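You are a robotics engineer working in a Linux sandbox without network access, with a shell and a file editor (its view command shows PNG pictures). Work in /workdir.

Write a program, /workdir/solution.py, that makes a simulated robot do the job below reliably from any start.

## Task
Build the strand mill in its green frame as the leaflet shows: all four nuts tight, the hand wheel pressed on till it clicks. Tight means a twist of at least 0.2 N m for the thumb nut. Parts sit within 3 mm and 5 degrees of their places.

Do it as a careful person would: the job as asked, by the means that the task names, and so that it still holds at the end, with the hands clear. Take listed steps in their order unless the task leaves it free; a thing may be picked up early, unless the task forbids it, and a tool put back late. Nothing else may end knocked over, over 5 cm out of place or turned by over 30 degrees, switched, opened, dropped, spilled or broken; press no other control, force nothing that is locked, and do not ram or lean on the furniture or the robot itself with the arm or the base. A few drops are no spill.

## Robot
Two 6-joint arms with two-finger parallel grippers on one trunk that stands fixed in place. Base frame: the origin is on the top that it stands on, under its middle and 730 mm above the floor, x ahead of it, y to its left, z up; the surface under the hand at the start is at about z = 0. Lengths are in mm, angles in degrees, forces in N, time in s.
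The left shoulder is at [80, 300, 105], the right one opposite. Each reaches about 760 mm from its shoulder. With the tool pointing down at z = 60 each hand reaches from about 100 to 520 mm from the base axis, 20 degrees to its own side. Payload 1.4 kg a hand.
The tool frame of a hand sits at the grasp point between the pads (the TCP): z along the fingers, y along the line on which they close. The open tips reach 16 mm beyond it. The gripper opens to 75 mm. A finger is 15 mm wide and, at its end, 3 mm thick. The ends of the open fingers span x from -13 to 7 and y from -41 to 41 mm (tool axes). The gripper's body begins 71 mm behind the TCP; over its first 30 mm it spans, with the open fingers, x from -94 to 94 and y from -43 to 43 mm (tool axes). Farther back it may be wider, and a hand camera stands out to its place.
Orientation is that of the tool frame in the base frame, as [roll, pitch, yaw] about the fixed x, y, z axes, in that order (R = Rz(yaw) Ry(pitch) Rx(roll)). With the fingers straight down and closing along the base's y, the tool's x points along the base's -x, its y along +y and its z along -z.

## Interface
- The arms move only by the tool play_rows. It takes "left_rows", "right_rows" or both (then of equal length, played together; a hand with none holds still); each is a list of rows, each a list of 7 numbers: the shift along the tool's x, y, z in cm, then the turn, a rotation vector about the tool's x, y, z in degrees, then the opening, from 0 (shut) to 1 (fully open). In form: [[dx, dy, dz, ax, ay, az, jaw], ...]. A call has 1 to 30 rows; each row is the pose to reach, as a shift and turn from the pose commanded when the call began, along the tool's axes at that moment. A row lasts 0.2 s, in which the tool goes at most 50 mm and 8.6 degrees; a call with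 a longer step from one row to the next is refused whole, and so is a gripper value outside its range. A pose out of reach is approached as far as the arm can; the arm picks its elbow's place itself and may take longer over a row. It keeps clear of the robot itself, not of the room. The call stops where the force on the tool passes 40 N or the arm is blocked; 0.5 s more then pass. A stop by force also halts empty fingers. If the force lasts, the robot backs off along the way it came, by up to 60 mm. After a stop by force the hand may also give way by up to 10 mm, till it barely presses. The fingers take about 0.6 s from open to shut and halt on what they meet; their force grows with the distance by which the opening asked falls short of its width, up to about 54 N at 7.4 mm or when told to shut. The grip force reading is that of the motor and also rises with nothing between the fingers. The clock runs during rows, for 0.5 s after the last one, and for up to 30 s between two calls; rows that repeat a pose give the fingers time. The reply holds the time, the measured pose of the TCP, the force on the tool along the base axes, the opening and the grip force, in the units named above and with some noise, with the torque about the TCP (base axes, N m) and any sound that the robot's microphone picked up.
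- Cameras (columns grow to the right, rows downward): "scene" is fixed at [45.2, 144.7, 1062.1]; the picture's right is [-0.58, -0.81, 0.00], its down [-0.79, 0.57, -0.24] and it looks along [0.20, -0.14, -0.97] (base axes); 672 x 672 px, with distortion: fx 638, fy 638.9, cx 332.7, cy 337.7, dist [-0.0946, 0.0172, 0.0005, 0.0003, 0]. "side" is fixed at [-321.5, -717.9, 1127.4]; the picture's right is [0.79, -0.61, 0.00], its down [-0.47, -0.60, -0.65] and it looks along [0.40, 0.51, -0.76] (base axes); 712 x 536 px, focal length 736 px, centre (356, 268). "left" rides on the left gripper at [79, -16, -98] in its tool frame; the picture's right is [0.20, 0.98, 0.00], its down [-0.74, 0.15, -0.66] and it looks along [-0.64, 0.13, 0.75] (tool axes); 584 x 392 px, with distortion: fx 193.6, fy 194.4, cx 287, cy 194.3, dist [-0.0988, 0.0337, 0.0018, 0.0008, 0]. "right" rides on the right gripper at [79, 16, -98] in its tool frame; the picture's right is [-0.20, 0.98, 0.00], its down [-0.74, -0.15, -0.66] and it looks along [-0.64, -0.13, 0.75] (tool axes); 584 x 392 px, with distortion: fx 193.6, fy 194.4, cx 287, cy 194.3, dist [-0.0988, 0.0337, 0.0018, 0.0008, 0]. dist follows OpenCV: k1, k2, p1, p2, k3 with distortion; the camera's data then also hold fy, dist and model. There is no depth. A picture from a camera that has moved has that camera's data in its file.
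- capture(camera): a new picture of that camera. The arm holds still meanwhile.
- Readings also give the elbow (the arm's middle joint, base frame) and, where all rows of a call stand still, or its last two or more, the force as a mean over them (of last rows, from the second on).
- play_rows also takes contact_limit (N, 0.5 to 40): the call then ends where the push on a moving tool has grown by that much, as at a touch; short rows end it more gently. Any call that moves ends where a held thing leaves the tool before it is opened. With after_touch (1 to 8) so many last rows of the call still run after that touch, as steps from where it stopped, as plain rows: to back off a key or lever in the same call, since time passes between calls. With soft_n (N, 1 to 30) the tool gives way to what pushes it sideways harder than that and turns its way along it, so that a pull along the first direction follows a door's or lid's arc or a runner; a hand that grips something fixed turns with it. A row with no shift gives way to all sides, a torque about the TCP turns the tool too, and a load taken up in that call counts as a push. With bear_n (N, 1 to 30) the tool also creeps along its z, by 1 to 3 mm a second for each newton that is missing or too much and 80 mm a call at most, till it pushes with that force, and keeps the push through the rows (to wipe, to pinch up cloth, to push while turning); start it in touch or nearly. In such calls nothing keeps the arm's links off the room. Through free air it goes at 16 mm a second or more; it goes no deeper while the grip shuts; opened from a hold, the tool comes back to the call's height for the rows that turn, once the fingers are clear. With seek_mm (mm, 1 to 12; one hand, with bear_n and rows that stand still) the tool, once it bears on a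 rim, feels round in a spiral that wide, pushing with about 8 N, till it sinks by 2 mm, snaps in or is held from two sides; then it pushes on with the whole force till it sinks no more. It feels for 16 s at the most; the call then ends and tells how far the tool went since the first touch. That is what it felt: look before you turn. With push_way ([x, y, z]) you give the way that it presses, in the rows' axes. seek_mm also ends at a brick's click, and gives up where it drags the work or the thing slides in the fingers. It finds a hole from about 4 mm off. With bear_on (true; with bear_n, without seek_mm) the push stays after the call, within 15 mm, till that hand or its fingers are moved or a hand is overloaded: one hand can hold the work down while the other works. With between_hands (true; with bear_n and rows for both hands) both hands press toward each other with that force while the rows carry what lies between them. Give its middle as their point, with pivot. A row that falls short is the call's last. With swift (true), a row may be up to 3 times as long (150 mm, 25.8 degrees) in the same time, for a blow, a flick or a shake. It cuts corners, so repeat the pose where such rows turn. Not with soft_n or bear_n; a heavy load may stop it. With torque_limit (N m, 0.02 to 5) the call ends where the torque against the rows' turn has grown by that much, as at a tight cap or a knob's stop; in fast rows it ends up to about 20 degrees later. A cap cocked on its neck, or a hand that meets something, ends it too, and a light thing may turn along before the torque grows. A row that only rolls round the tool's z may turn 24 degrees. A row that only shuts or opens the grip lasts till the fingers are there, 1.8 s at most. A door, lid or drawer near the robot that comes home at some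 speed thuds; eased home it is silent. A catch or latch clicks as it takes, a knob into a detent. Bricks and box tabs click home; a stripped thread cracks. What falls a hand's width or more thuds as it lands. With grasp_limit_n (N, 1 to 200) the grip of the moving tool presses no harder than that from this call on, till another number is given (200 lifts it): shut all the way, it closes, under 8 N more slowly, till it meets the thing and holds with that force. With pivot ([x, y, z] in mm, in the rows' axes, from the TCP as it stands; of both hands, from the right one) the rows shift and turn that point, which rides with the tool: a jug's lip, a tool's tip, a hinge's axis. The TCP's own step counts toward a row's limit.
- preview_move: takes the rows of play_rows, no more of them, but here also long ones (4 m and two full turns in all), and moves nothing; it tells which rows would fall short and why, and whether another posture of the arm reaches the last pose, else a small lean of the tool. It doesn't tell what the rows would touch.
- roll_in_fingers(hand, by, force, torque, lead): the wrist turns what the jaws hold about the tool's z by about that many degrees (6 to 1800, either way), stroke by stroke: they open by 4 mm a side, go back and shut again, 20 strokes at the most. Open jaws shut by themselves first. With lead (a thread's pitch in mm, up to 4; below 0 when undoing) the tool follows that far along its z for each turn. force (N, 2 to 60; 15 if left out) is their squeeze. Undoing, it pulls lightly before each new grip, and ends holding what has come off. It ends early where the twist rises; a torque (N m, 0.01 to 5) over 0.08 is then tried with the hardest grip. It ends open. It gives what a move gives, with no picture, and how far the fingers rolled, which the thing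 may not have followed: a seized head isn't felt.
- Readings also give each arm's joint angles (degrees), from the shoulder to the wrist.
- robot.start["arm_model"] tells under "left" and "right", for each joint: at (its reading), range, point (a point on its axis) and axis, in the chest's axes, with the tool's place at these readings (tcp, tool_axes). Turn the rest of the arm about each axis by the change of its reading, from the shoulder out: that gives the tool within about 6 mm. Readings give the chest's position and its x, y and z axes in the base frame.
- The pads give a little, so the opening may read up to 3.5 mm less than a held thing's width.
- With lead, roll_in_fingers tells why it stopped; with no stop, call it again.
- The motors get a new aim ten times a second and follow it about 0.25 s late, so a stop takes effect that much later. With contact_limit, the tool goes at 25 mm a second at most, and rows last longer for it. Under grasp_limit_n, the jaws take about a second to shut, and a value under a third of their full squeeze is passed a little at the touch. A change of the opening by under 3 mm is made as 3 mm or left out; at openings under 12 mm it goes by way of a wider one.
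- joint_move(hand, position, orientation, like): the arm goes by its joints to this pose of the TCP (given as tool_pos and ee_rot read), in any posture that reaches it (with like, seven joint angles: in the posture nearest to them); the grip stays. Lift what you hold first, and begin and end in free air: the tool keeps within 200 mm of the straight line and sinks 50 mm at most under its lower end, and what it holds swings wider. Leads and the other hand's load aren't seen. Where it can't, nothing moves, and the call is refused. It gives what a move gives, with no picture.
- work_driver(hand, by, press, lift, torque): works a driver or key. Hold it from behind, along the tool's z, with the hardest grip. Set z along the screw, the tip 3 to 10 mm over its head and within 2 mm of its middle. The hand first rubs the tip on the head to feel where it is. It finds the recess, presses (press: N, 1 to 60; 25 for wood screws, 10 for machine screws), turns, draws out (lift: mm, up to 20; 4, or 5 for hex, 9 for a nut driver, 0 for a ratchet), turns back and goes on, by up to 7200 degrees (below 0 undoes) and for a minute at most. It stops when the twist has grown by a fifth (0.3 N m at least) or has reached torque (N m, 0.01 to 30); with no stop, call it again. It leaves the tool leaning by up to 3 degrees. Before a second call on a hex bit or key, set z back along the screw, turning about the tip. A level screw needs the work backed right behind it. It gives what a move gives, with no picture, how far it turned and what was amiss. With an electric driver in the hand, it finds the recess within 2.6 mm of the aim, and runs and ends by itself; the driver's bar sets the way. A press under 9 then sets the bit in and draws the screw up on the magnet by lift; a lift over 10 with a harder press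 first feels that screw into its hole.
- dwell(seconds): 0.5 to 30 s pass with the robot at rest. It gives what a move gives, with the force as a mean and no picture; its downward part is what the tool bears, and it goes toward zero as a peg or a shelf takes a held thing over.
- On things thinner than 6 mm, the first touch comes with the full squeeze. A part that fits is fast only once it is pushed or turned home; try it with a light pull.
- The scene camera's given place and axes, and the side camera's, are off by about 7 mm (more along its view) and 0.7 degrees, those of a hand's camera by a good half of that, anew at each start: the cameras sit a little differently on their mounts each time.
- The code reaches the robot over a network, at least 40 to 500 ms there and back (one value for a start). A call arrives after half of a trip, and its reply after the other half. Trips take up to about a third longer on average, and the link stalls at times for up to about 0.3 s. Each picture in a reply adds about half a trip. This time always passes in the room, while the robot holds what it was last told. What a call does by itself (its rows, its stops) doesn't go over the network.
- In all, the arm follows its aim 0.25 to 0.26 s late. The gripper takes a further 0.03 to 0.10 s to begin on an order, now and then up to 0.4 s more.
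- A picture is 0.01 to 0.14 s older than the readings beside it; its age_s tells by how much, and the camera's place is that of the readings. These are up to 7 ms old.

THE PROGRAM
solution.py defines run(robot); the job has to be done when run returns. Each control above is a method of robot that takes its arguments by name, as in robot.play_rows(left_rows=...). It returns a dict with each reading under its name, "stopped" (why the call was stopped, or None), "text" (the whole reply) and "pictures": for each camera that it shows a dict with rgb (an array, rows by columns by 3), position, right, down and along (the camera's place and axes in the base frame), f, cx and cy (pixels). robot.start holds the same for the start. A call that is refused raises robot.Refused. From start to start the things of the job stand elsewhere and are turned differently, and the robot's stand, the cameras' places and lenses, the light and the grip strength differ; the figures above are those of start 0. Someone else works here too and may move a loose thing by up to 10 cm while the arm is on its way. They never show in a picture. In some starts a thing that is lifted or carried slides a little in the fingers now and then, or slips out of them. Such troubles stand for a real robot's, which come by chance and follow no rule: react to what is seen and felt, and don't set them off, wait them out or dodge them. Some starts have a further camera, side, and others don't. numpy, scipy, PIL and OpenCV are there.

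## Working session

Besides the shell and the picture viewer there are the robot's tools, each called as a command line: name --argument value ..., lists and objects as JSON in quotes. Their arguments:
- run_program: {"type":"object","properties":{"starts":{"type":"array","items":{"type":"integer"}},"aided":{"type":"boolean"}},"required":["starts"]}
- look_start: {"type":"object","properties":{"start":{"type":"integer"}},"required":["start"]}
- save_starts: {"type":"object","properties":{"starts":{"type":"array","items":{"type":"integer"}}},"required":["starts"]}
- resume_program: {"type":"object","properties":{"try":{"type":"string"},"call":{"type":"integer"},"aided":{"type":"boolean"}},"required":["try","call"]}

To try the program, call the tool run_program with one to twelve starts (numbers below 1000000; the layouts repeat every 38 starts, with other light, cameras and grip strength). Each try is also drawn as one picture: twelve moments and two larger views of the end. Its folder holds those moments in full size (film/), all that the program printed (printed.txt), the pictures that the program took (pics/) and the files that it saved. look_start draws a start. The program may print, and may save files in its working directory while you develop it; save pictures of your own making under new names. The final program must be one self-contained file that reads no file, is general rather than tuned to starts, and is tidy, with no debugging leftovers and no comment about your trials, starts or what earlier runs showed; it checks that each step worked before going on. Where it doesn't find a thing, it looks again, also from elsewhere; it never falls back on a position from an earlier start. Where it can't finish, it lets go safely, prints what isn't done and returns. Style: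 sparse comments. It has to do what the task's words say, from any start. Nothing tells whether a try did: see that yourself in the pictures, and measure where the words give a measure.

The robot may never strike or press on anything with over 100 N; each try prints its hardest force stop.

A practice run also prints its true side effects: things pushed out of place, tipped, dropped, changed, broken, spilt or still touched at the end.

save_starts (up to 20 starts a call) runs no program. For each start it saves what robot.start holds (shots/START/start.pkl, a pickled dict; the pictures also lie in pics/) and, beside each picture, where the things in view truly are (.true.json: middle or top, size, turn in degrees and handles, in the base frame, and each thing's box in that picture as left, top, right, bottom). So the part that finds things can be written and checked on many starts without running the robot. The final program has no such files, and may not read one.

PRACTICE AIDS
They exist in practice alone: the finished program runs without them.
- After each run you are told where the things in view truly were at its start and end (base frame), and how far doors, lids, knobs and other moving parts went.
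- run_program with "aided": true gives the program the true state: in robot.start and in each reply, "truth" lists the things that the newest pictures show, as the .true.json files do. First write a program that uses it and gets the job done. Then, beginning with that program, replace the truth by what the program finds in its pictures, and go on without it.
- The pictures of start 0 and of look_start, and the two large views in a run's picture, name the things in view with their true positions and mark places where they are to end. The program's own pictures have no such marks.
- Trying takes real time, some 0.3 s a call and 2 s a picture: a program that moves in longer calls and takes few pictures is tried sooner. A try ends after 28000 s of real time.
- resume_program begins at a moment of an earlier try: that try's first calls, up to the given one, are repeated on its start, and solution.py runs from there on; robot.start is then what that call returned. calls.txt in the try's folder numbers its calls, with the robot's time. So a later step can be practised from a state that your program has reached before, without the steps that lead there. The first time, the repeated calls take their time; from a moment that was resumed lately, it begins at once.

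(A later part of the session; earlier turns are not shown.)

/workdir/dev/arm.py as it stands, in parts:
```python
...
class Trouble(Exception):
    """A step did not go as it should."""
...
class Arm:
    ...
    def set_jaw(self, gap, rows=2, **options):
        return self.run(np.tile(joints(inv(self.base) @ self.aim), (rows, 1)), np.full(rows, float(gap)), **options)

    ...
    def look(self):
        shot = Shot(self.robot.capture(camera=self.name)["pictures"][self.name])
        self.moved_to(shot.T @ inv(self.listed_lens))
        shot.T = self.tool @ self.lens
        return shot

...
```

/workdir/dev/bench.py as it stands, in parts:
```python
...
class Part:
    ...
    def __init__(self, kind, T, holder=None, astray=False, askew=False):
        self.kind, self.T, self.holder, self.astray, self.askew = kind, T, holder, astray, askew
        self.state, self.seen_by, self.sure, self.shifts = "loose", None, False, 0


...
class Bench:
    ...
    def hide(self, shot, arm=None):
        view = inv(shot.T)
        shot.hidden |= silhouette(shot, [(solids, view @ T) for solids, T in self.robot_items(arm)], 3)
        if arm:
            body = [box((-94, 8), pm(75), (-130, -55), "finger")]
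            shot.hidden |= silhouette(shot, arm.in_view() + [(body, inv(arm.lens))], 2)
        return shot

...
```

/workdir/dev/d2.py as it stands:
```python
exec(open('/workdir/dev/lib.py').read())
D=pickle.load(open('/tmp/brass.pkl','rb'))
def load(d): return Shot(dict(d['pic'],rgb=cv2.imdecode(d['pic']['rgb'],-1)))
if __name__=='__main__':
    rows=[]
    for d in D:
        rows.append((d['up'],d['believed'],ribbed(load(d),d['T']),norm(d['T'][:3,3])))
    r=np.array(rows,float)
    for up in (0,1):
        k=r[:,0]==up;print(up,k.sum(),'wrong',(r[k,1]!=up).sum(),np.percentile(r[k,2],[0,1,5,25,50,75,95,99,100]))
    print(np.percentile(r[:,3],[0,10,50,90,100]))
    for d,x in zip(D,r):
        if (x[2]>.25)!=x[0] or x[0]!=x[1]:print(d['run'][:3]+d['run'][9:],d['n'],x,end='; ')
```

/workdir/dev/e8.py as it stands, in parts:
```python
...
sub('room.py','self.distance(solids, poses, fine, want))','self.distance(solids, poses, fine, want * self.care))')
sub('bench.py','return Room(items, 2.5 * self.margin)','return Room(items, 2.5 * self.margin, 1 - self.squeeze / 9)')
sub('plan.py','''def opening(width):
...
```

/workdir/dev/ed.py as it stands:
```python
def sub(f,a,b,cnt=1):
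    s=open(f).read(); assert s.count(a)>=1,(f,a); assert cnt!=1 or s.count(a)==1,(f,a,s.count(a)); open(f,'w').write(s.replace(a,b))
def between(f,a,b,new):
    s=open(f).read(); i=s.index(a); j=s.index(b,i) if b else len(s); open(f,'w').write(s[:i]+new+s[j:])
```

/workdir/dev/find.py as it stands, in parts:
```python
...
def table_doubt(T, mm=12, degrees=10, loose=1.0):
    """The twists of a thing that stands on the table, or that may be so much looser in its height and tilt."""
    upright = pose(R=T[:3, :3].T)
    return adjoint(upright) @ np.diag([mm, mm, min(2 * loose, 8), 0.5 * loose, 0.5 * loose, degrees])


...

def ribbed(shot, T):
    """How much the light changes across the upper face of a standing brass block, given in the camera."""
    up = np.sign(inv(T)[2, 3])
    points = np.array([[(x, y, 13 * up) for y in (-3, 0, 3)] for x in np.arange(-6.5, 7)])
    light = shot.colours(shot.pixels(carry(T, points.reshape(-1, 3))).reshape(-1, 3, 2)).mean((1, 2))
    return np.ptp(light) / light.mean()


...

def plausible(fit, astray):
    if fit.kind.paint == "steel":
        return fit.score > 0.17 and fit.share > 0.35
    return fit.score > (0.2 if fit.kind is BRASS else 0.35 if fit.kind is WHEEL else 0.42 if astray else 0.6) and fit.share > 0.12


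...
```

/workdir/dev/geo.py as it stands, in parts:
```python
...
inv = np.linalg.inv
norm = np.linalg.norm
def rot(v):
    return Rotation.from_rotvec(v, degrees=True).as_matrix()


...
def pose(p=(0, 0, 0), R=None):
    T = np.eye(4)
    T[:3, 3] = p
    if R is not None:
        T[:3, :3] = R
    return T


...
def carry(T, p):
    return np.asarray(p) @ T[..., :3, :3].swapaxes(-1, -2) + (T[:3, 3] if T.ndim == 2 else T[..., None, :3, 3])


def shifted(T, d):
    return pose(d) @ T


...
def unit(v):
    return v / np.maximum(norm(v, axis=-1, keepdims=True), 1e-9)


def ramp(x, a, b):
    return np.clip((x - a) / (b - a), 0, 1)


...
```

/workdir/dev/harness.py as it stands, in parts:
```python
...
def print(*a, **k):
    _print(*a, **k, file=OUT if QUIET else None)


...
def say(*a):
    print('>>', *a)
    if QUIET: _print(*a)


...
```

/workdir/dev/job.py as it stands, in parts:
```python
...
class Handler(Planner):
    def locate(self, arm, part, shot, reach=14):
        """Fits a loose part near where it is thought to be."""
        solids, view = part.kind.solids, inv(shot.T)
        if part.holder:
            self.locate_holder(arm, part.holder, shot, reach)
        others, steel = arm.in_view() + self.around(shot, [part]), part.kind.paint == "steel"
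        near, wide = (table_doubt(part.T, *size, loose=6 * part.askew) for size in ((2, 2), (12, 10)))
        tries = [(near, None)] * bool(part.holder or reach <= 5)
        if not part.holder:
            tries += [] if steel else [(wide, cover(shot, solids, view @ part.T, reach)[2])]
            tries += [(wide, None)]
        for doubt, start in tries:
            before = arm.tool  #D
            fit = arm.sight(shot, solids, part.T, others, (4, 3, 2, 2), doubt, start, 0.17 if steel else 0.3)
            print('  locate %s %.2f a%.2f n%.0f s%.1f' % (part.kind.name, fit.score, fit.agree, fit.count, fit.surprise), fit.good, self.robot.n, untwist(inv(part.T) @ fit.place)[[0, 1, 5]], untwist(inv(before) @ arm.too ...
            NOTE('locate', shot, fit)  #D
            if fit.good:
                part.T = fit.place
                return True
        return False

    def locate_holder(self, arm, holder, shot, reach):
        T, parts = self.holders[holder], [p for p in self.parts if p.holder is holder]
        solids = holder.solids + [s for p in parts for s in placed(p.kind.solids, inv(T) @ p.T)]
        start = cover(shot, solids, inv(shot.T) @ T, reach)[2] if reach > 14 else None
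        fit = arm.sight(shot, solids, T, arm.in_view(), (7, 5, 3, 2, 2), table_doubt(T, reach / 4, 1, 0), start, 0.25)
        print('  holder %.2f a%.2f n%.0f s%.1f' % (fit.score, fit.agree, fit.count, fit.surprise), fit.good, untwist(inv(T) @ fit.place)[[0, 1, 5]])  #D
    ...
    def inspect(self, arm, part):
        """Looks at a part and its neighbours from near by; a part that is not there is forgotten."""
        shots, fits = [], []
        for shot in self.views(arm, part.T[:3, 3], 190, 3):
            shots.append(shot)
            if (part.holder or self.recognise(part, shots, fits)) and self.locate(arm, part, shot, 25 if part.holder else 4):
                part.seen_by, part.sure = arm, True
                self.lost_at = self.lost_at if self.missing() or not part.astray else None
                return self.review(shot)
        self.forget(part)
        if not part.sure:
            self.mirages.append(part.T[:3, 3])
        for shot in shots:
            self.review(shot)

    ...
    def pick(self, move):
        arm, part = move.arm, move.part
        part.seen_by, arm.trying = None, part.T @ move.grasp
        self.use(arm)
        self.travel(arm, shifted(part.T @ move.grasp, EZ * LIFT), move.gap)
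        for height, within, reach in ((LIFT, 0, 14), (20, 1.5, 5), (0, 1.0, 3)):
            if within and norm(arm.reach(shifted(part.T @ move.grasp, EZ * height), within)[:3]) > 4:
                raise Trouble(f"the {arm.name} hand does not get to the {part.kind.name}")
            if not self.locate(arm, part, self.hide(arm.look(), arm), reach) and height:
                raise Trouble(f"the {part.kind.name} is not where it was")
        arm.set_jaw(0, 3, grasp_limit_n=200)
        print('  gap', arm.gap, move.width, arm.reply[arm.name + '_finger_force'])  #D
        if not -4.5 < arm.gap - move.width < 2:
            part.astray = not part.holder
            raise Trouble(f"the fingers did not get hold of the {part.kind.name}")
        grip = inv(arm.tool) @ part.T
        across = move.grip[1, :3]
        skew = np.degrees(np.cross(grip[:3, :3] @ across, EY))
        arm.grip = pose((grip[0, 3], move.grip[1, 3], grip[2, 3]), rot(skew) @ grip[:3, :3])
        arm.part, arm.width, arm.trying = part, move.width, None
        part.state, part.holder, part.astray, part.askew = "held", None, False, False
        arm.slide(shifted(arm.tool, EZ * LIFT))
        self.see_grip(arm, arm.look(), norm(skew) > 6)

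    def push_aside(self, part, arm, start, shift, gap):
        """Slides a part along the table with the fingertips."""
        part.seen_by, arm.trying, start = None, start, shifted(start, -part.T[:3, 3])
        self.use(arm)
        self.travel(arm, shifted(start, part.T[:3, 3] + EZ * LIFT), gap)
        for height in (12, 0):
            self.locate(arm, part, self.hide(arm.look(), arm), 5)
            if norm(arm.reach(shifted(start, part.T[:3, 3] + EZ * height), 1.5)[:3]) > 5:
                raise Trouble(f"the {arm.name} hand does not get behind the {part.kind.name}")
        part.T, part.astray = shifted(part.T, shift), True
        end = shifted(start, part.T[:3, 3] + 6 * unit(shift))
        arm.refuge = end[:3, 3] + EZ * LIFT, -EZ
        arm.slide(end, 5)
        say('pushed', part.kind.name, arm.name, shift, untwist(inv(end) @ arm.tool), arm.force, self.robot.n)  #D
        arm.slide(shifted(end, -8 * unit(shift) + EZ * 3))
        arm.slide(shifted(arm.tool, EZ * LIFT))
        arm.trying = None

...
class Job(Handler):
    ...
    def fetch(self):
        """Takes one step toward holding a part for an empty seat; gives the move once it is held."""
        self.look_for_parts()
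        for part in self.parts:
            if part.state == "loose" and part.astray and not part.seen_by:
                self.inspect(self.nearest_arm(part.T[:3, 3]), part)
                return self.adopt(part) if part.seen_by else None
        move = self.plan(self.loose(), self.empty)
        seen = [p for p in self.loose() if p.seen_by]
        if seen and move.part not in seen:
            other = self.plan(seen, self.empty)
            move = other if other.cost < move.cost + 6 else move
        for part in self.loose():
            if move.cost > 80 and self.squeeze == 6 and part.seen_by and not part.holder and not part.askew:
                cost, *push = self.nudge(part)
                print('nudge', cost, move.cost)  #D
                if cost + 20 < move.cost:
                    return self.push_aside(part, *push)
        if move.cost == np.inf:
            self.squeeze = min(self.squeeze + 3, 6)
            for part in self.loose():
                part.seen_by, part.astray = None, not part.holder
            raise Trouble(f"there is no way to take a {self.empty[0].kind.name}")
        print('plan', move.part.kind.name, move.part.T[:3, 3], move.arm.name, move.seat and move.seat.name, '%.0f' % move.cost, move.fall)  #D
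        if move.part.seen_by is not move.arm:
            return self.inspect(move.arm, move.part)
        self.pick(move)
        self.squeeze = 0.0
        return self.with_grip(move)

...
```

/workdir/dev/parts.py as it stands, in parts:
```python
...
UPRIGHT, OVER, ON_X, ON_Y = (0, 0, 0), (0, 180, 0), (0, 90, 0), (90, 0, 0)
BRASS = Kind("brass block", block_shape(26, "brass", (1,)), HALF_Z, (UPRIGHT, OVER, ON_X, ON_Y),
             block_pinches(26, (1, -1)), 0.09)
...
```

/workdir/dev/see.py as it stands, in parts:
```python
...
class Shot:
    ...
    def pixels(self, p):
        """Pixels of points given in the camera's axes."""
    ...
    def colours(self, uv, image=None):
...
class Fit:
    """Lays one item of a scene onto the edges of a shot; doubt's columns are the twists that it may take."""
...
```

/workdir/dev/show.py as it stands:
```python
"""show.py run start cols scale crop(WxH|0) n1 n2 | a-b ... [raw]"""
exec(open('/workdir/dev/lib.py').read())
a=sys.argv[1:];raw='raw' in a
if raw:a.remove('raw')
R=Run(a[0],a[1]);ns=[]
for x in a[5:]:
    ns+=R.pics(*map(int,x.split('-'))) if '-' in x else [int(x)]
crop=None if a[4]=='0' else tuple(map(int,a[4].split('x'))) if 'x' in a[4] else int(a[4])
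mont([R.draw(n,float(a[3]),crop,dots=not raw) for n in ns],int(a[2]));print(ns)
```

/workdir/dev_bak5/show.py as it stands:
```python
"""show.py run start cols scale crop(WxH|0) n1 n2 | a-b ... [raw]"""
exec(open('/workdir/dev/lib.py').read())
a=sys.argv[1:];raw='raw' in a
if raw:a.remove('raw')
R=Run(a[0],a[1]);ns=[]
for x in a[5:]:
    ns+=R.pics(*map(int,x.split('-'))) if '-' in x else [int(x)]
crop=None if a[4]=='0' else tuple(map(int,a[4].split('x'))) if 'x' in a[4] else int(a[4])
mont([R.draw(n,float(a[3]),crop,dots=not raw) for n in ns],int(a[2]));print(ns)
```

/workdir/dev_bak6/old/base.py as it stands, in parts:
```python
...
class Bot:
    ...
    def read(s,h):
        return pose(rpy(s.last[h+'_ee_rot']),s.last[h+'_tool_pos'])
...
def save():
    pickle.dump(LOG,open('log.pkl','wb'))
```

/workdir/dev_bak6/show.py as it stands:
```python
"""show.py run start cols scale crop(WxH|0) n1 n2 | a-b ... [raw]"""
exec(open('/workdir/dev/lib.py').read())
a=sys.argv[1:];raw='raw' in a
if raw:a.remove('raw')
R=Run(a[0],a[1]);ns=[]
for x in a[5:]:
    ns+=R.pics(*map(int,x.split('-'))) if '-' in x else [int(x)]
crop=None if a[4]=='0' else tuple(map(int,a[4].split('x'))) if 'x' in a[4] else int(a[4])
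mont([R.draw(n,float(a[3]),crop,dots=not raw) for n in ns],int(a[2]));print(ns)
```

View /workdir/m1.png

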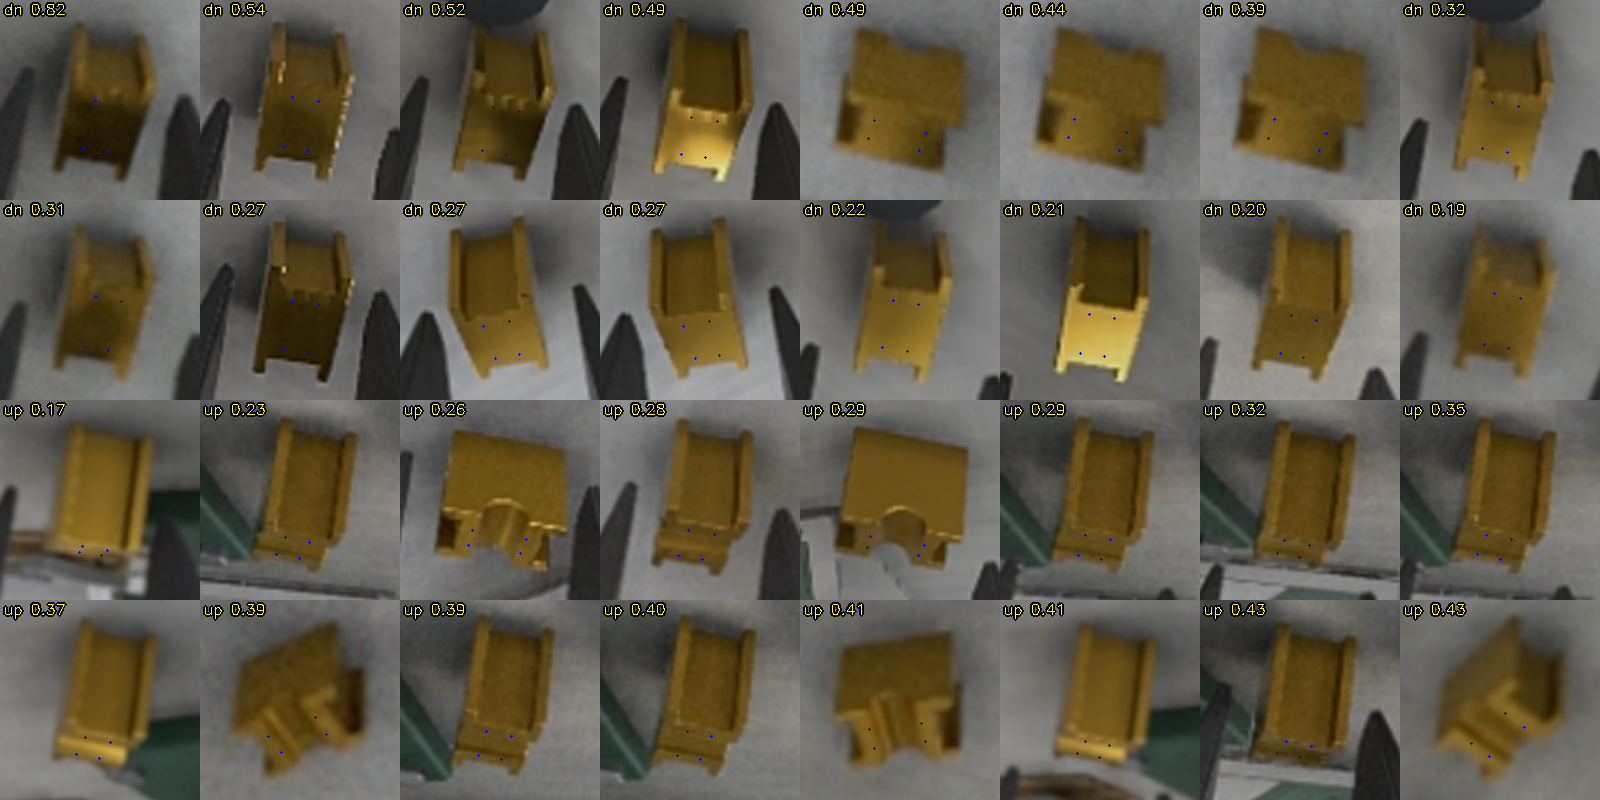

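```bash
cd /workdir/dev; cat > d4.py <<'EOF'
exec(open('d2.py').read().split("if __name__")[0])
def profile(shot,T,half=8,ys=(-4,-2,0,2,4)):
    up = np.sign(inv(T)[2, 3]);xs=np.arange(-half,half+.1,1.0)
    points = np.array([[(x, y, 13 * up) for y in ys] for x in xs])
    return xs,np.log(shot.colours(shot.pixels(carry(T, points.reshape(-1, 3))).reshape(len(xs), -1, 2)).mean((1, 2))+0.05)
F=[];seen24=0
for d in D:
    s=load(d);T=d['T'];upT=T if inv(T)[2,3]>0 else T@pose(R=rot(OVER));dnT=upT@pose(R=rot(OVER))
    f=[]
    for half in (6.5,8):
        xs,l=profile(s,T,half)
        for deg in (1,2,3): f.append(np.log(np.std(l-np.polyval(np.polyfit(xs,l,deg),xs))+1e-3))
    fits=[Fit(s,[(BRASS.solids,X)],0,table_doubt(np.eye(4)),(3,2,2)) for X in (upT,dnT)]
    f+=[np.log((fits[0].count+1)/(fits[1].count+1)),np.log((fits[0].score+.01)/(fits[1].score+.01))]
    el=abs(inv(T)[2,3]-13*np.sign(inv(T)[2,3]))/norm(T[:3,3])
    F.append(f+[np.log(ribbed(s,T)),norm(T[:3,3]),el,d['up']])
F=np.array(F);np.save('/tmp/F.npy',F)
up=F[:,-1]>0
for j,name in enumerate('r1 r2 r3 R1 R2 R3 count score old'.split()):
    a,b=F[up,j],F[~up,j]
    errs=min(((a<t).sum()+(b>t).sum(),round(t,2)) for t in np.sort(F[:,j]))
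    print(name,np.percentile(b,[50,95,99,100]),np.percentile(a,[0,1,5,50]),errs)
EOF
time python3 d4.py
```

```text
r1 [-4.77 -3.61 -2.96 -2.49] [-5.19 -2.57 -2.1  -1.38] (np.int64(2), np.float64(-2.81))
r2 [-4.97 -4.21 -3.78 -2.59] [-5.25 -3.37 -2.71 -1.72] (np.int64(5), np.float64(-3.78))
r3 [-5.19 -4.42 -4.14 -3.49] [-6.4  -3.92 -3.07 -1.92] (np.int64(6), np.float64(-4.14))
R1 [-4.46 -3.39 -2.67 -2.06] [-4.86 -2.42 -2.09 -1.35] (np.int64(5), np.float64(-2.66))
R2 [-4.68 -3.95 -3.27 -2.23] [-4.88 -2.97 -2.5  -1.7 ] (np.int64(5), np.float64(-3.26))
R3 [-4.87 -4.18 -3.74 -3.24] [-6.   -3.53 -2.6  -1.85] (np.int64(6), np.float64(-3.93))
count [-0.06  0.01  0.05  0.09] [-0.17 -0.03  0.03  0.12] (np.int64(34), np.float64(0.02))
score [-0.08 -0.01  0.02  0.04] [-0.06 -0.04  0.01  0.1 ] (np.int64(27), np.float64(-0.01))
old [-3.05 -0.8  -0.71 -0.19] [-1.79 -1.21 -0.77 -0.03] (np.int64(37), np.float64(-0.76))
real	0m35.320s
user	0m35.207s
sys	0m0.299s
```

```bash
cd /workdir/dev; cat plan.py
```

```text
# ---------------------------------------------------------------- choosing how to take a part

LIFT = 32.0
SKEWS = twist(np.array([(0, 0, 0, a, b, c) for a, b in ((0, 0), (11, 0), (-11, 0), (0, 11), (0, -11)) for c in (0, 15, -15)], float))
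RAKES = np.array([pose(R=rot(EY * ahead) @ rot(EX * aside) @ rot(EZ * spin) @ DOWN)
                  for ahead in range(-45, 46, 15) for aside in range(-30, 31, 15) for spin in (0, 180)])
TILTS = np.array([[pose(R=rot(way * angle)) for way in (EX, -EX, EY, -EY)] for angle in range(0, 61, 6)])


class Seat:
    """Where a part belongs. Distances count back against the way in: where the part meets the seat's mouth, where it
    is clear of the frame, from where it may slide in alone, and where it stops till it is turned or pressed."""

    def __init__(self, name, kind, T, mouth, clear, fall=0.0, stop=0.0, way=-EZ):
        self.name, self.kind, self.T, self.way = name, kind, T, way
        self.mouth, self.clear, self.fall, self.stop = mouth, clear, fall, stop
        self.part, self.done = None, False

    def out(self, T, distance):
        return shifted(T, -self.way * distance)


def seats():
    """The leaflet's steps in order, each a list of places to fill."""
    towers = (("left", TOWER_Y), ("right", -TOWER_Y))
    return [
        [Seat(f"lower {n} brass block", BRASS, pose((0, y, 58.3)), 83, 99, 24) for n, y in towers],
        [Seat("steel roller", STEEL, pose((0, 0, 71)), 15, 86, 6)],
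        [Seat(f"{n} spacer block", SPACER, pose((0, y, 86.8)), 57, 73, 12) for n, y in towers],
        [Seat("red roller", RED, pose((0, 0, 102)), 15, 56, 3)],
        [Seat(f"upper {n} brass block", BRASS, pose((0, y, 115.3), rot(OVER)), 26, 42, 9) for n, y in towers],
        [Seat(f"{n} clamp bar", BAR, pose((0, y, 132.3)), 19, 33, 6) for n, y in towers],
        [Seat(f"{m} {n} thumb nut", NUT, pose((x, y, 144.3)), 11, 27, stop=5.7)
         for m, x in (("back", STUD_X), ("front", -STUD_X)) for n, y in towers],
        [Seat("hand wheel", WHEEL, pose((0, SHAFT_END - 9.5, 71), rot((90, 0, 0))), 15, 31, stop=2, way=EY)],
        [Seat("strand guide", GUIDE, pose((POCKET_X, 0, 57)), 16, 31, 6)]]


def tightness(room):
    return np.where(room > 1.2, np.maximum(8 - room, 0) ** 2 / 7, np.inf)


def opening(width, play=16):
    return np.minimum(75.0, width + play)


def skewed(T):
    """Poses that the fingers may take a part to be in, as it will give way to them."""
    return pose(T[:3, 3]) @ SKEWS @ pose(R=T[:3, :3])


def tipped(kind, place, rest):
    """Poses on the table from which a part falls into a rest."""
    poses = place @ TILTS @ rest
    poses[..., 2, 3] -= carry(poses, kind.corners)[..., 2].min(-1)
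    heights = poses[..., 2, :] @ (*kind.solids[0].points.mean(0), 1)
    rising = np.minimum.accumulate(np.diff(heights, axis=0)) > 0
    return np.vstack([poses[0, :1]] + [poses[k][rising[k + 1]] for k in (3, 8)])


def rakes(part, bearing, gap):
    """Poses of the hand, fingertips just over the table, from which it pushes a part that way, and their overhang."""
    place = flat(*part.T[:2, 3], 0, bearing)
    corners = carry(inv(place) @ part.T, part.kind.corners)
    tips = carry(RAKES, np.vstack([hull(FINGERS[side]).wires[True] + EY * side * gap / 2 for side in (-1, 1)]))
    top = corners[:, 2].max()
    heights = tips[..., 2] - tips[..., 2].min(1, keepdims=True) + np.clip(0.3 * top, 2.5, 8)
    high, low = (np.where(heights < z, tips[..., 0], -np.inf).max(1) for z in (top + 2, 4 + 0.3 * top))
    tools = RAKES.copy()
    tools[:, :3, 3] = np.c_[corners[:, 0].min() - 6 - high, (TIP - PAD) * -RAKES[:, 1, 2], (heights - tips[..., 2])[:, 0]]
    return place @ tools, high - low


class Ends:
    """The grasps of a part at one end of a move: costs by posture at once, and by room as they are asked for.
    Where the part may have several poses, the others cost so much for each degree from the first."""

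    def __init__(self, arm, room, kind, poses, seat=None, held=False, among=True, price=1.0):
        self.arm, self.room, self.kind, self.seat = arm, room, kind, seat
        self.grasps, self.widths, self.extra = (inv(arm.grip)[None], [arm.width], 0) if held else (
            kind.grasps, kind.widths, kind.costs)
        poses = np.reshape(poses, (-1, 4, 4))
        self.T, self.same, self.poses = poses[0], np.tile(kind.same, (len(poses), 1, 1)), product(poses, kind.same)
        self.tools = self.poses[:, None] @ self.grasps
        self.costs = np.full(self.tools.shape[:2], np.inf)
        self.checked, self.falls = np.zeros(self.costs.shape, bool), np.zeros(self.costs.shape)
        usable = (self.tools[..., 2, 2] < -0.2) & among
        if usable.any():
            self.costs[usable] = self.posture_costs(self.tools[usable], (usable * self.widths)[usable])
            self.costs += np.repeat(price * norm(rotvec(inv(poses[0]) @ poses), axis=1), len(kind.same))[:, None]

    def posture_costs(self, tools, widths):
        arm, seat = self.arm, self.seat
        costs = (np.degrees(np.arccos(np.minimum(-tools[:, 2, 2], 1))) / 28) ** 2
        if seat and seat.kind is WHEEL:
            wrist = levers(arm.solve(tools, rough=True), seat.way @ arm.foot[:3, :3])[:, 3:]
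            costs = costs / 4 + (norm(wrist, axis=1) / 0.06) ** 2
        cramp = arm.own_room(arm.solve(tools, rough=True), opening(widths, self.room.play))
        costs += 8 * ramp(tools[:, 2, 0], 0.1, 0.7) + np.where(cramp > 1, 20 * ramp(cramp, 25, 1), np.inf) + arm.qualms(tools)
        way, marks = (seat.way, (0, seat.mouth + 4, seat.clear)) if seat else (-EZ, (0, LIFT))
        return costs + np.max([posture_cost(arm.solve(shifted(tools, -way * d), rough=True)) for d in marks], 0)

    def check(self, k, g):
        T, width, seat = self.tools[k, g], self.widths[g], self.seat
        self.checked[k, g] = True
        if not seat:
            tools = np.array([shifted(T, EZ * z) for z in (1.5, 15, LIFT)])
            gap = opening(width, 0.75 * self.room.play)
            self.costs[k, g] += tightness(self.room.clearance(self.arm, tools, gap, enough=1.2).min())
            self.costs[k, g] += 20 * ramp(self.room.distance(SIGHT_LINE, tools).min(), 4, -1)
            return
        heights = np.r_[np.arange(0, seat.fall + 1, 3), np.linspace(seat.fall, seat.clear, 5)[1:]]
        tools = np.array([seat.out(T, d) for d in heights])
        enough = np.where(heights >= seat.fall, 1.2, -np.inf)
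        rooms = np.minimum.accumulate(self.room.clearance(self.arm, tools, width + 6, enough=enough)[::-1])[::-1]
        costs = (tightness(rooms) + heights / 3)[heights <= seat.fall]
        self.costs[k, g] += costs.min()
        self.falls[k, g] = heights[costs.argmin()]


class Move:
    """The cheapest grasp that suits both ends. grasp is the hand's pose in the part, T the part's at the far end,
    and rest the part's once it is let go."""

    def __init__(self, part=None, pick=None, put=None, budget=np.inf):
        self.cost, self.part = np.inf, part
        ends = [end for end in (put, pick) if end]
        while ends:
            total = sum(end.costs.min(0) for end in ends) + put.extra
            g = total.argmin()
            if not total[g] < budget:
                break
            ways = [end.costs[:, g].argmin() for end in ends]
            unchecked = [(end, k) for end, k in zip(ends, ways) if not end.checked[k, g]]
            if unchecked:
                unchecked[0][0].check(unchecked[0][1], g)
                continue
            same = pick.same[ways[1]] if pick else np.eye(4)
            self.cost, self.arm, self.seat, self.width = total[g], put.arm, put.seat, put.widths[g]
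            self.grip, self.T, self.fall = inv(same @ put.grasps[g]), put.poses[ways[0]] @ inv(same), put.falls[ways[0], g]
            self.rest = put.T @ put.same[ways[0]] @ inv(same)
            if pick:
                self.grasp, self.gap = inv(part.T) @ pick.tools[ways[1], g], opening(self.width, pick.room.play)
            break

    def __lt__(self, other):
        return self.cost < other.cost


class Planner(Bench):
    def stations(self, part, arms, count=4):
        """Free places on the table that suit these arms."""
        spots = carry(self.arms[0].origin @ inv(self.arms[0].base), np.mgrid[130:431:25, -400:401:25, 12:13].reshape(3, -1).T)
        items = [(FRAME, np.eye(4))] + self.things([part]) + self.robot_items(parked=True)
        items += [(LEAFLET, self.leaflet)] * (self.leaflet is not None)
        free = np.min([hull(solids).distance(carry(inv(T), spots)[:, None], 200) for solids, T in items], 0)
        free -= min(45, norm(part.kind.corners, axis=1).max())
        cost = np.where(free > 14, (np.maximum(70 - free, 0) / 25) ** 2, np.inf) + 6 * ramp(norm(spots, axis=1), 190, 110)
        cost += sum(((norm(spots[:, :2] - arm.foot[:2, 3], axis=1) - 290) / 70) ** 2 for arm in arms)
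        chosen = []
        for k in np.argsort(cost)[:np.isfinite(cost).sum()]:
            if len(chosen) < count and all(norm(spots[k] - p) > 60 for p in chosen):
                chosen.append(spots[k])
        return chosen

    def direct(self, parts, empty, arms):
        """The best move of one of the parts straight into one of the empty seats."""
        best = Move()
        for part, arm in itertools.product(parts, arms):
            room = self.room(arm, [part])
            pick = None if arm.part else Ends(arm, room, part.kind, part.T)
            for seat in empty:
                best = min(best, Move(part, pick, Ends(arm, room, part.kind, seat.T, seat, not pick), best.cost))
        return best

    def relay(self, part, empty, budget=np.inf, onward=True, skew=False):
        """The best move to a place on the table from which the part can go on to a seat, or else lies a better way up."""
        kind, best = part.kind, Move()
        rooms = {arm: self.room(arm, [part]) for arm in self.arms}
        picks = {arm: None for arm in self.arms if arm.part} or {
            arm: Ends(arm, rooms[arm], kind, skewed(part.T) if skew else part.T) for arm in self.arms}
        puts = {arm: [Ends(arm, rooms[arm], kind, seat.T, seat) for seat in empty] for arm in self.arms if onward}
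        pairs = itertools.product(picks, self.arms) if onward else zip(picks, picks)
        routes = [(first, second, spot) for first, second in pairs for spot in self.stations(part, {first, second})]
        wanted = empty[0].T if kind is BRASS and empty else kind.rests[0]
        extras = [kind.turnover(rest, part.T if onward or not empty else wanted) / 4
                  + 25 * part.shifts * (kind.turnover(rest, part.T) < 25 and not onward) for rest in kind.rests]
        for extra, rest in sorted(zip(extras, kind.rests), key=lambda pair: pair[0]):
            options = []
            for (first, second, spot), yaw in itertools.product(routes, kind.yaws(rest, 30)):
                pick, poses = picks[first], tipped(kind, flat(*spot[:2], 0, yaw), rest)
                if extra + 6 > min(budget, best.cost) or rooms[first].distance(kind.solids, shifted(poses[:1], EZ * 10), False)[0] < 9:
                    continue
                taking = pick.costs.min(0) if pick else 0.0
                down = Ends(first, rooms[first], kind, poses if kind.turnover(rest, part.T) > 25 else poses[0],
                            held=not pick, among=np.isfinite(taking), price=0.25)
                bound = (taking + down.costs.min(0) + down.extra).min()
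                if bound + extra < min(budget, best.cost):
                    up = Ends(second, rooms[second], kind, poses[0]) if onward else None
                    later = min((up.costs.min(0) + put.costs.min(0) + up.extra).min() for put in puts[second]) if onward else 0
                    options.append((bound + later + extra, later + extra, pick, down, up))
            for bound, later, pick, down, up in sorted(options, key=lambda option: option[0]):
                if not bound < min(budget, best.cost) - 2:
                    break
                move = Move(part, pick, down, min(budget, best.cost) - later)
                move.cost += extra
                if onward and move.cost < np.inf:
                    move.cost += min(Move(part, up, put, min(budget, best.cost) - move.cost) for put in puts[up.arm]).cost
                best = min(best, move)
        return best

    def nudge(self, part):
        """The best push along the table that brings a hemmed-in part to where it is easy to take:
        cost, arm, the hand's first pose, the part's shift, and the opening."""
        kind, best = part.kind, (np.inf,)
        gap, rooms = min(25.0, kind.widths.min() / 2 + 2), {arm: self.room(arm, [part]) for arm in self.arms}
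        for arm, bearing in itertools.product(self.arms, range(0, 360, 15)):
            room, way = rooms[arm], rot(EZ * bearing) @ EX
            if way[0] < -0.1 and carry(inv(arm.foot), part.T[:3, 3])[0] < 120:
                continue
            tools, costs = rakes(part, bearing, gap)
            costs = costs / 3 + (tools[:, 2, 1] / 0.3) ** 2 + (tools[:, 2, 0] / 0.5) ** 2 + arm.qualms(tools)
            worst, need = np.zeros(len(tools)), min(4, room.distance(kind.solids, shifted(part.T, EZ * 5)[None])[0] - 1)
            for length, lift in [(-6, LIFT), (-6, 12)] + [(length, 0) for length in range(-6, 130, 12)]:
                left = np.flatnonzero(costs + worst + length / 8 < best[0])
                place = shifted(part.T, way * max(length, 0))
                if not len(left) or room.distance(kind.solids, shifted(place, EZ * 5)[None])[0] < need:
                    break
                at = shifted(tools[left], way * (length + 6) + EZ * lift)
                worst[left] = np.maximum(worst[left], posture_cost(arm.solve(at, rough=True)) + 2 * tightness(
                    room.clearance(arm, shifted(at, EZ), gap, fine=False)))
                cost = (costs + worst).min() + length / 8
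                if length > 0 and length % 24 == 18 and cost < best[0]:
                    budget = min(25, best[0] - cost)
                    cost += min(Move(part, None, Ends(other, rooms[other], kind, place), budget) for other in self.arms).cost
                    if cost < best[0]:
                        best = cost, arm, tools[(costs + worst).argmin()], way * length, gap
        return best

    def plan(self, parts, empty):
        """The best next move for the empty seats; a block is turned right over only where no other will do."""
        suited = [part for part in parts if part.kind is not BRASS or BRASS.turnover(part.T, empty[0].T) < 135]
        if 0 < len(suited) < len(parts):
            best = self.plan(suited, empty)
            if best.cost < np.inf:
                return best
        best = self.direct(parts, empty, [arm for arm in self.arms if arm.part] or self.arms)
        for limit, onward, skew in ((24, True, False), (70, True, True), (999, False, True)):
            for part in parts:
                if best.cost > limit:
                    move = self.relay(part, empty, best.cost - 12, onward, skew)
                    move.cost += 12
                    best = min(best, move)
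        return best
```

```bash
cd /workdir/dev; python3 - <<'EOF'
from ed import *
between('find.py','def ribbed(shot, T):','def plausible(','''def ribs(shot, T):
    """Evidence, for or against, of a groove in the upper face of a standing brass block, given in the camera."""
    eye, across = unit(inv(T)[:3, 3]), np.arange(-6.5, 7)
    points = np.array([(x, y, 13 * np.sign(eye[2])) for x in across for y in range(-4, 5, 2)])
    light = np.log(shot.colours(shot.pixels(carry(T, points)).reshape(-1, 5, 2)).mean((1, 2)) + 0.05)
    ripple = np.std(light - np.polyval(np.polyfit(across, light, 1), across))
    return np.clip(np.log(ripple / 0.058 + 0.01), -2, 2) * ramp(abs(eye[2]), 0.2, 0.5)


def weigh(shot, fit, kind, odds):
    fit.kind, fit.odds, fit.merit = kind, odds, fit.merit * odds
    if kind is BRASS and abs(fit.place[2, 2]) > 0.9:
        fit.merit *= np.exp(0.6 * min(0, ribs(shot, fit.T) * fit.place[2, 2]))
    return fit


''')
sub('bench.py','''        self.state, self.seen_by, self.sure, self.shifts = "loose", None, False, 0
''','''        self.state, self.sure, self.shifts = "loose", False, 0
        self.seen_by, self.ribs = set(), 0.0
''')
sub('job.py','''                part.T = fit.place
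                return True
''','''                part.T = fit.place
                if part.kind is BRASS and abs(part.T[2, 2]) > 0.9:
                    part.ribs += ribs(shot, fit.T)
                    print('  ribs %.1f' % part.ribs, round(part.T[2, 2]))  #D
                    if part.ribs * part.T[2, 2] < -1:
                        say('flipped', self.robot.n)  #D
                        part.T = part.T @ pose(R=rot(OVER))
                return True
''')
sub('job.py','''                part.seen_by, part.sure = arm, True
''','''                part.seen_by, part.sure = part.seen_by | {arm}, True
''')
sub('job.py','''        part.seen_by, arm.trying = None, part.T @ move.grasp
''','''        part.seen_by, arm.trying = set(), part.T @ move.grasp
''')
sub('job.py','''            if not self.locate(arm, part, self.hide(arm.look(), arm), reach) and height:
                raise Trouble(f"the {part.kind.name} is not where it was")
        arm.set_jaw(0, 3, grasp_limit_n=200)
''','''            seen = self.locate(arm, part, self.hide(arm.look(), arm), reach)
            if height and not seen or (part.T @ move.grasp)[2, 2] > 0:
                raise Trouble(f"the {part.kind.name} does not lie as it did")
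        part.ribs = 0.0
        arm.set_jaw(0, 3, grasp_limit_n=200)
''')
sub('job.py','''        part.seen_by, arm.trying, start = None, start, shifted(start, -part.T[:3, 3])''','''        part.seen_by, arm.trying, start = set(), start, shifted(start, -part.T[:3, 3])''')
sub('job.py','''        part.T, part.astray = shifted(part.T, shift), True
''','''        part.T, part.astray, part.ribs = shifted(part.T, shift), True, 0.0
''')
sub('job.py','''part.seen_by, part.astray = None, not part.holder''','''part.seen_by, part.astray = set(), not part.holder''')
sub('job.py','''        if move.part.seen_by is not move.arm:''','''        if move.arm not in move.part.seen_by:''')
EOF
grep -n seen_by *.py | grep -v "^e1\|^x[0-9]"; grep -n "TROUBLE" ../runs/035_start29/out.txt; awk '/^stroke/{c++} c>=1' ../runs/035_start29/out.txt | grep -n "TROUBLE" ; grep -n -B14 -A6 "TROUBLE" ../runs/035_start29/out.txt | cut -c1-190 | sed -n 1,75p
```

```text
bench.py:13:        self.seen_by, self.ribs = set(), 0.0
bench.py:335:                elif not (part.astray or part.askew or part.seen_by) and part.kind.paint != "steel":
e7.py:51:        part.seen_by, arm.trying, start = None, start, shifted(start, -part.T[:3, 3])
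e7.py:71:                if not part.seen_by:
job.py:77:                part.seen_by, part.sure = part.seen_by | {arm}, True
job.py:105:        part.seen_by, arm.trying = set(), part.T @ move.grasp
job.py:131:        part.seen_by, arm.trying, start = set(), start, shifted(start, -part.T[:3, 3])
job.py:409:            if part.state == "loose" and part.astray and not part.seen_by:
job.py:411:                return self.adopt(part) if part.seen_by else None
job.py:413:        seen = [p for p in self.loose() if p.seen_by]
job.py:418:            if move.cost > 80 and self.squeeze == 6 and part.seen_by and not part.holder and not part.askew:
job.py:426:                part.seen_by, part.astray = set(), not part.holder
job.py:429:        if move.arm not in move.part.seen_by:
582:>> TROUBLE 744 the fingers missed the back left thumb nut
586:>> TROUBLE 753 the fingers missed the back left thumb nut
167:>> TROUBLE 744 the fingers missed the back left thumb nut
171:>> TROUBLE 753 the fingers missed the back left thumb nut
568-  hover 27 [ 0.49  0.55  0.22 -0.33 -0.09  0.17] -> [-0.56  0.8  -0.88  0.36  0.05  0.09]
569-  frame right 0.82 n45 s1.0 True 729 [-0.15 -0.18  0.09  0.03  0.01 -0.06]
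570-  grip 0.79 n67 s0.4 729 [-0.09  0.07  0.19  0.   -0.04 -0.  ] free 0.80 n67 [-0.14  0.08  0.29  0.02 -0.1  -0.01]
571-  hover 16 [-0.92  0.3  -0.45  0.09 -0.42 -0.04] -> [ 1.16  0.17 -0.01 -0.02 -0.44  0.05]
572-  press 12.0 lag [-0.3   0.92 -0.01] force [2.2 5.1 3. ] 730
573-  press 9.5 lag [-0.76  1.43 -1.57] force [1.3 4.1 4.5] 731
574-  press 7.0 lag [-0.2   1.35  0.44] force [ 1.1  1.  -1.1] 732
575-back left thumb nut right felt [-0.04 -0.62  0.  ] 732
576-  press 3.5 lag [-0.28  0.4  -2.28] force [-2.2 -0.7 -0.3] 733
577-  press 5.5 lag [-0.46  0.45 -0.88] force [-3.9 -4.3 -3.7] 734
578-# 736 done t=1420
579-stroke back left thumb nut right 19 lean 40
580-  frame right 0.81 n69 s3.1 True 738 [ 0.44 -1.38 -0.37  0.29  0.14 -0.14]
581-  check back left thumb nut 0.64 a0.87 n70 [-0.13 -0.19  0.71] 738
582:>> TROUBLE 744 the fingers missed the back left thumb nut
583-stroke back left thumb nut right 19 lean 40
584-  frame right 0.84 n70 s1.8 True 747 [ 0.41 -0.56 -0.35  0.13  0.08 -0.08]
585-  check back left thumb nut 0.57 a0.88 n63 [-0.27  0.1   0.4 ] 747
586:>> TROUBLE 753 the fingers missed the back left thumb nut
587-stroke back left thumb nut right 19 lean 40
588-  frame right 0.80 n69 s0.7 True 756 [ 0.23  0.06 -0.04 -0.    0.03  0.08]
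589-  check back left thumb nut 0.46 a0.80 n50 [0.02 0.11 0.63] 756
590-  stroke 0 18 25.0 [-1.9 -4.8 -2.5] [-0.17  0.    0.03] [-0.4  -0.51  4.53] 762
591-  frame right 0.80 n124 s1.4 True 763 [ 0.06  0.19 -0.26 -0.04 -0.05 -0.17]
592-  stroke 1 18 25.0 [-3.4 -3.8 -0.4] [-0.15  0.03  0.06] [ 0.33 -1.14  5.06] 767
```

```bash
cd /workdir/dev; cat tr.py; python3 tr.py 35 29 736 762; python3 show.py 35 29 3 2 520x460 738 747 756 763 729 raw
```

```text
"""tr.py run start a b : trace of calls"""
exec(open('/workdir/dev/lib.py').read())
run,st,a,b=map(int,sys.argv[1:5]);R=Run(run,st)
for m in range(a,b+1):
    nm,k,x=R.log[m];h=[q[:-5] for q in k if q.endswith('_rows')]
    if h and h[0]+'_tool_pos' in x:
        h=h[0];print(m,nm[:4],h[0],len(k[h+'_rows']),x[h+'_tool_pos'],x[h+'_ee_rot'],x[h+'_finger_gap'],x[h+'_ft_force'],np.round(x[h+'_joint angles']),(x['stopped'] or '')[:30],*[v for q,v in x.items() if 'out of reach' in q])
    else:print(m,nm,k if nm!='preview_move' else x['text'][:150].replace('\n',' '))
736 play r 4 [354.4, 66.4, 194.9] [176.4, 34.3, -168.2] 37.8 [-1.9, -2.9, -2.7] [ 55.  29.   0.  55.  67. 110.  37.] 
737 play r 19 [370.1, 66.9, 183.2] [-172.0, 39.9, -56.6] 37.8 [0.1, 1.7, 0.3] [ 42.  40.   0.  40.  83.  52. -73.] 
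738 capture {'camera': 'right'}
739 play r 2 [366.1, 65.4, 182.7] [-172.9, 40.3, -57.0] 37.4 [4.1, 3.0, 3.5] [ 42.  39.   0.  41.  83.  52. -73.] 
740 play r 4 [364.2, 67.8, 178.7] [-171.1, 42.8, -55.4] 37.4 [3.5, -4.5, 17.3] [ 41.  36.   0.  49.  77.  50. -73.] 
741 play r 3 [362.5, 66.8, 174.9] [-172.8, 42.9, -57.0] 37.4 [1.8, -7.1, 22.3] [ 41.  36.   0.  50.  77.  49. -73.] 
742 play r 3 [362.3, 66.7, 171.0] [-173.3, 42.9, -57.4] 37.4 [1.8, -6.0, 23.6] [ 41.  36.   0.  50.  77.  49. -72.] 
743 play r 3 [361.9, 66.7, 170.6] [-172.9, 42.7, -57.2] 37.1 [5.4, -4.2, 27.0] [ 41.  36.   0.  51.  76.  50. -72.] 
744 play r 2 [351.1, 62.7, 168.5] [-177.3, 43.0, -60.1] 0.0 [-1.0, -6.6, 23.6] [ 42.  36.   0.  51.  79.  49. -72.] 
745 play r 4 [350.5, 63.1, 176.7] [-177.4, 42.6, -59.9] 0.0 [0.1, -5.2, 10.2] [ 42.  37.   0.  46.  82.  49. -72.] 
746 play r 4 [364.6, 66.7, 184.1] [-173.1, 40.9, -57.2] 37.8 [-4.7, -3.7, -3.3] [ 42.  39.   0.  41.  83.  52. -73.] 
747 capture {'camera': 'right'}
748 play r 2 [364.6, 66.8, 184.1] [-173.1, 40.9, -57.2] 37.8 [-4.1, -3.3, -3.3] [ 42.  39.   0.  41.  83.  52. -73.] 
749 play r 4 [362.5, 68.6, 178.2] [-171.3, 43.2, -55.6] 37.8 [0.3, -5.6, 15.7] [ 41.  36.   0.  50.  76.  49. -73.] 
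750 play r 3 [361.1, 67.2, 174.5] [-173.3, 43.1, -57.4] 37.8 [0.8, -6.2, 21.0] [ 41.  36.   0.  50.  78.  49. -72.] 
751 play r 3 [360.6, 66.8, 172.4] [-173.4, 43.1, -57.4] 37.4 [3.4, -6.5, 25.1] [ 41.  36.   0.  50.  77.  49. -72.] 
752 play r 3 [360.8, 67.3, 170.5] [-173.7, 43.0, -57.7] 37.4 [2.4, -6.0, 23.4] [ 41.  36.   0.  50.  77.  49. -72.] 
753 play r 2 [350.2, 63.9, 169.6] [-177.1, 43.5, -59.7] 0.0 [-0.7, -6.2, 22.7] [ 42.  36.   0.  51.  79.  48. -72.] 
754 play r 4 [350.0, 64.3, 176.8] [-177.5, 43.2, -59.6] 0.0 [-0.6, -5.4, 11.0] [ 42.  38.   0.  46.  82.  48. -72.] 
755 play r 4 [362.9, 65.0, 181.9] [-173.7, 40.6, -57.5] 37.8 [3.7, 2.9, 1.4] [ 42.  39.   0.  42.  83.  52. -73.] 
756 capture {'camera': 'right'}
757 play r 2 [362.8, 64.9, 181.8] [-173.7, 40.6, -57.5] 37.8 [2.1, 2.2, -0.1] [ 42.  39.   0.  42.  83.  52. -73.] 
758 play r 4 [357.3, 61.3, 160.9] [-176.2, 40.3, -58.9] 37.8 [1.9, 0.1, 0.9] [ 42.  37.   0.  50.  79.  52. -73.] 
759 play r 2 [359.4, 60.7, 161.1] [-175.7, 39.9, -58.9] 37.8 [5.0, 2.0, 2.1] [ 42.  37.   0.  51.  78.  52. -73.] 
760 play r 2 [359.8, 59.7, 161.9] [-175.8, 40.0, -59.3] 37.8 [-3.0, -1.7, -2.0] [ 42.  37.   0.  51.  78.  52. -72.] 
761 play r 2 [359.4, 59.4, 162.8] [-175.8, 40.0, -59.7] 25.0 [4.9, 3.5, 5.5] [ 42.  36.   0.  51.  78.  52. -72.] 
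762 play r 20 [350.0, 69.9, 165.5] [173.7, 41.5, 159.1] 25.0 [-1.9, -4.8, -2.5] [ 61.  36.   0.  52.  77. 130.  74.] 
[738, 747, 756, 763, 729]
```

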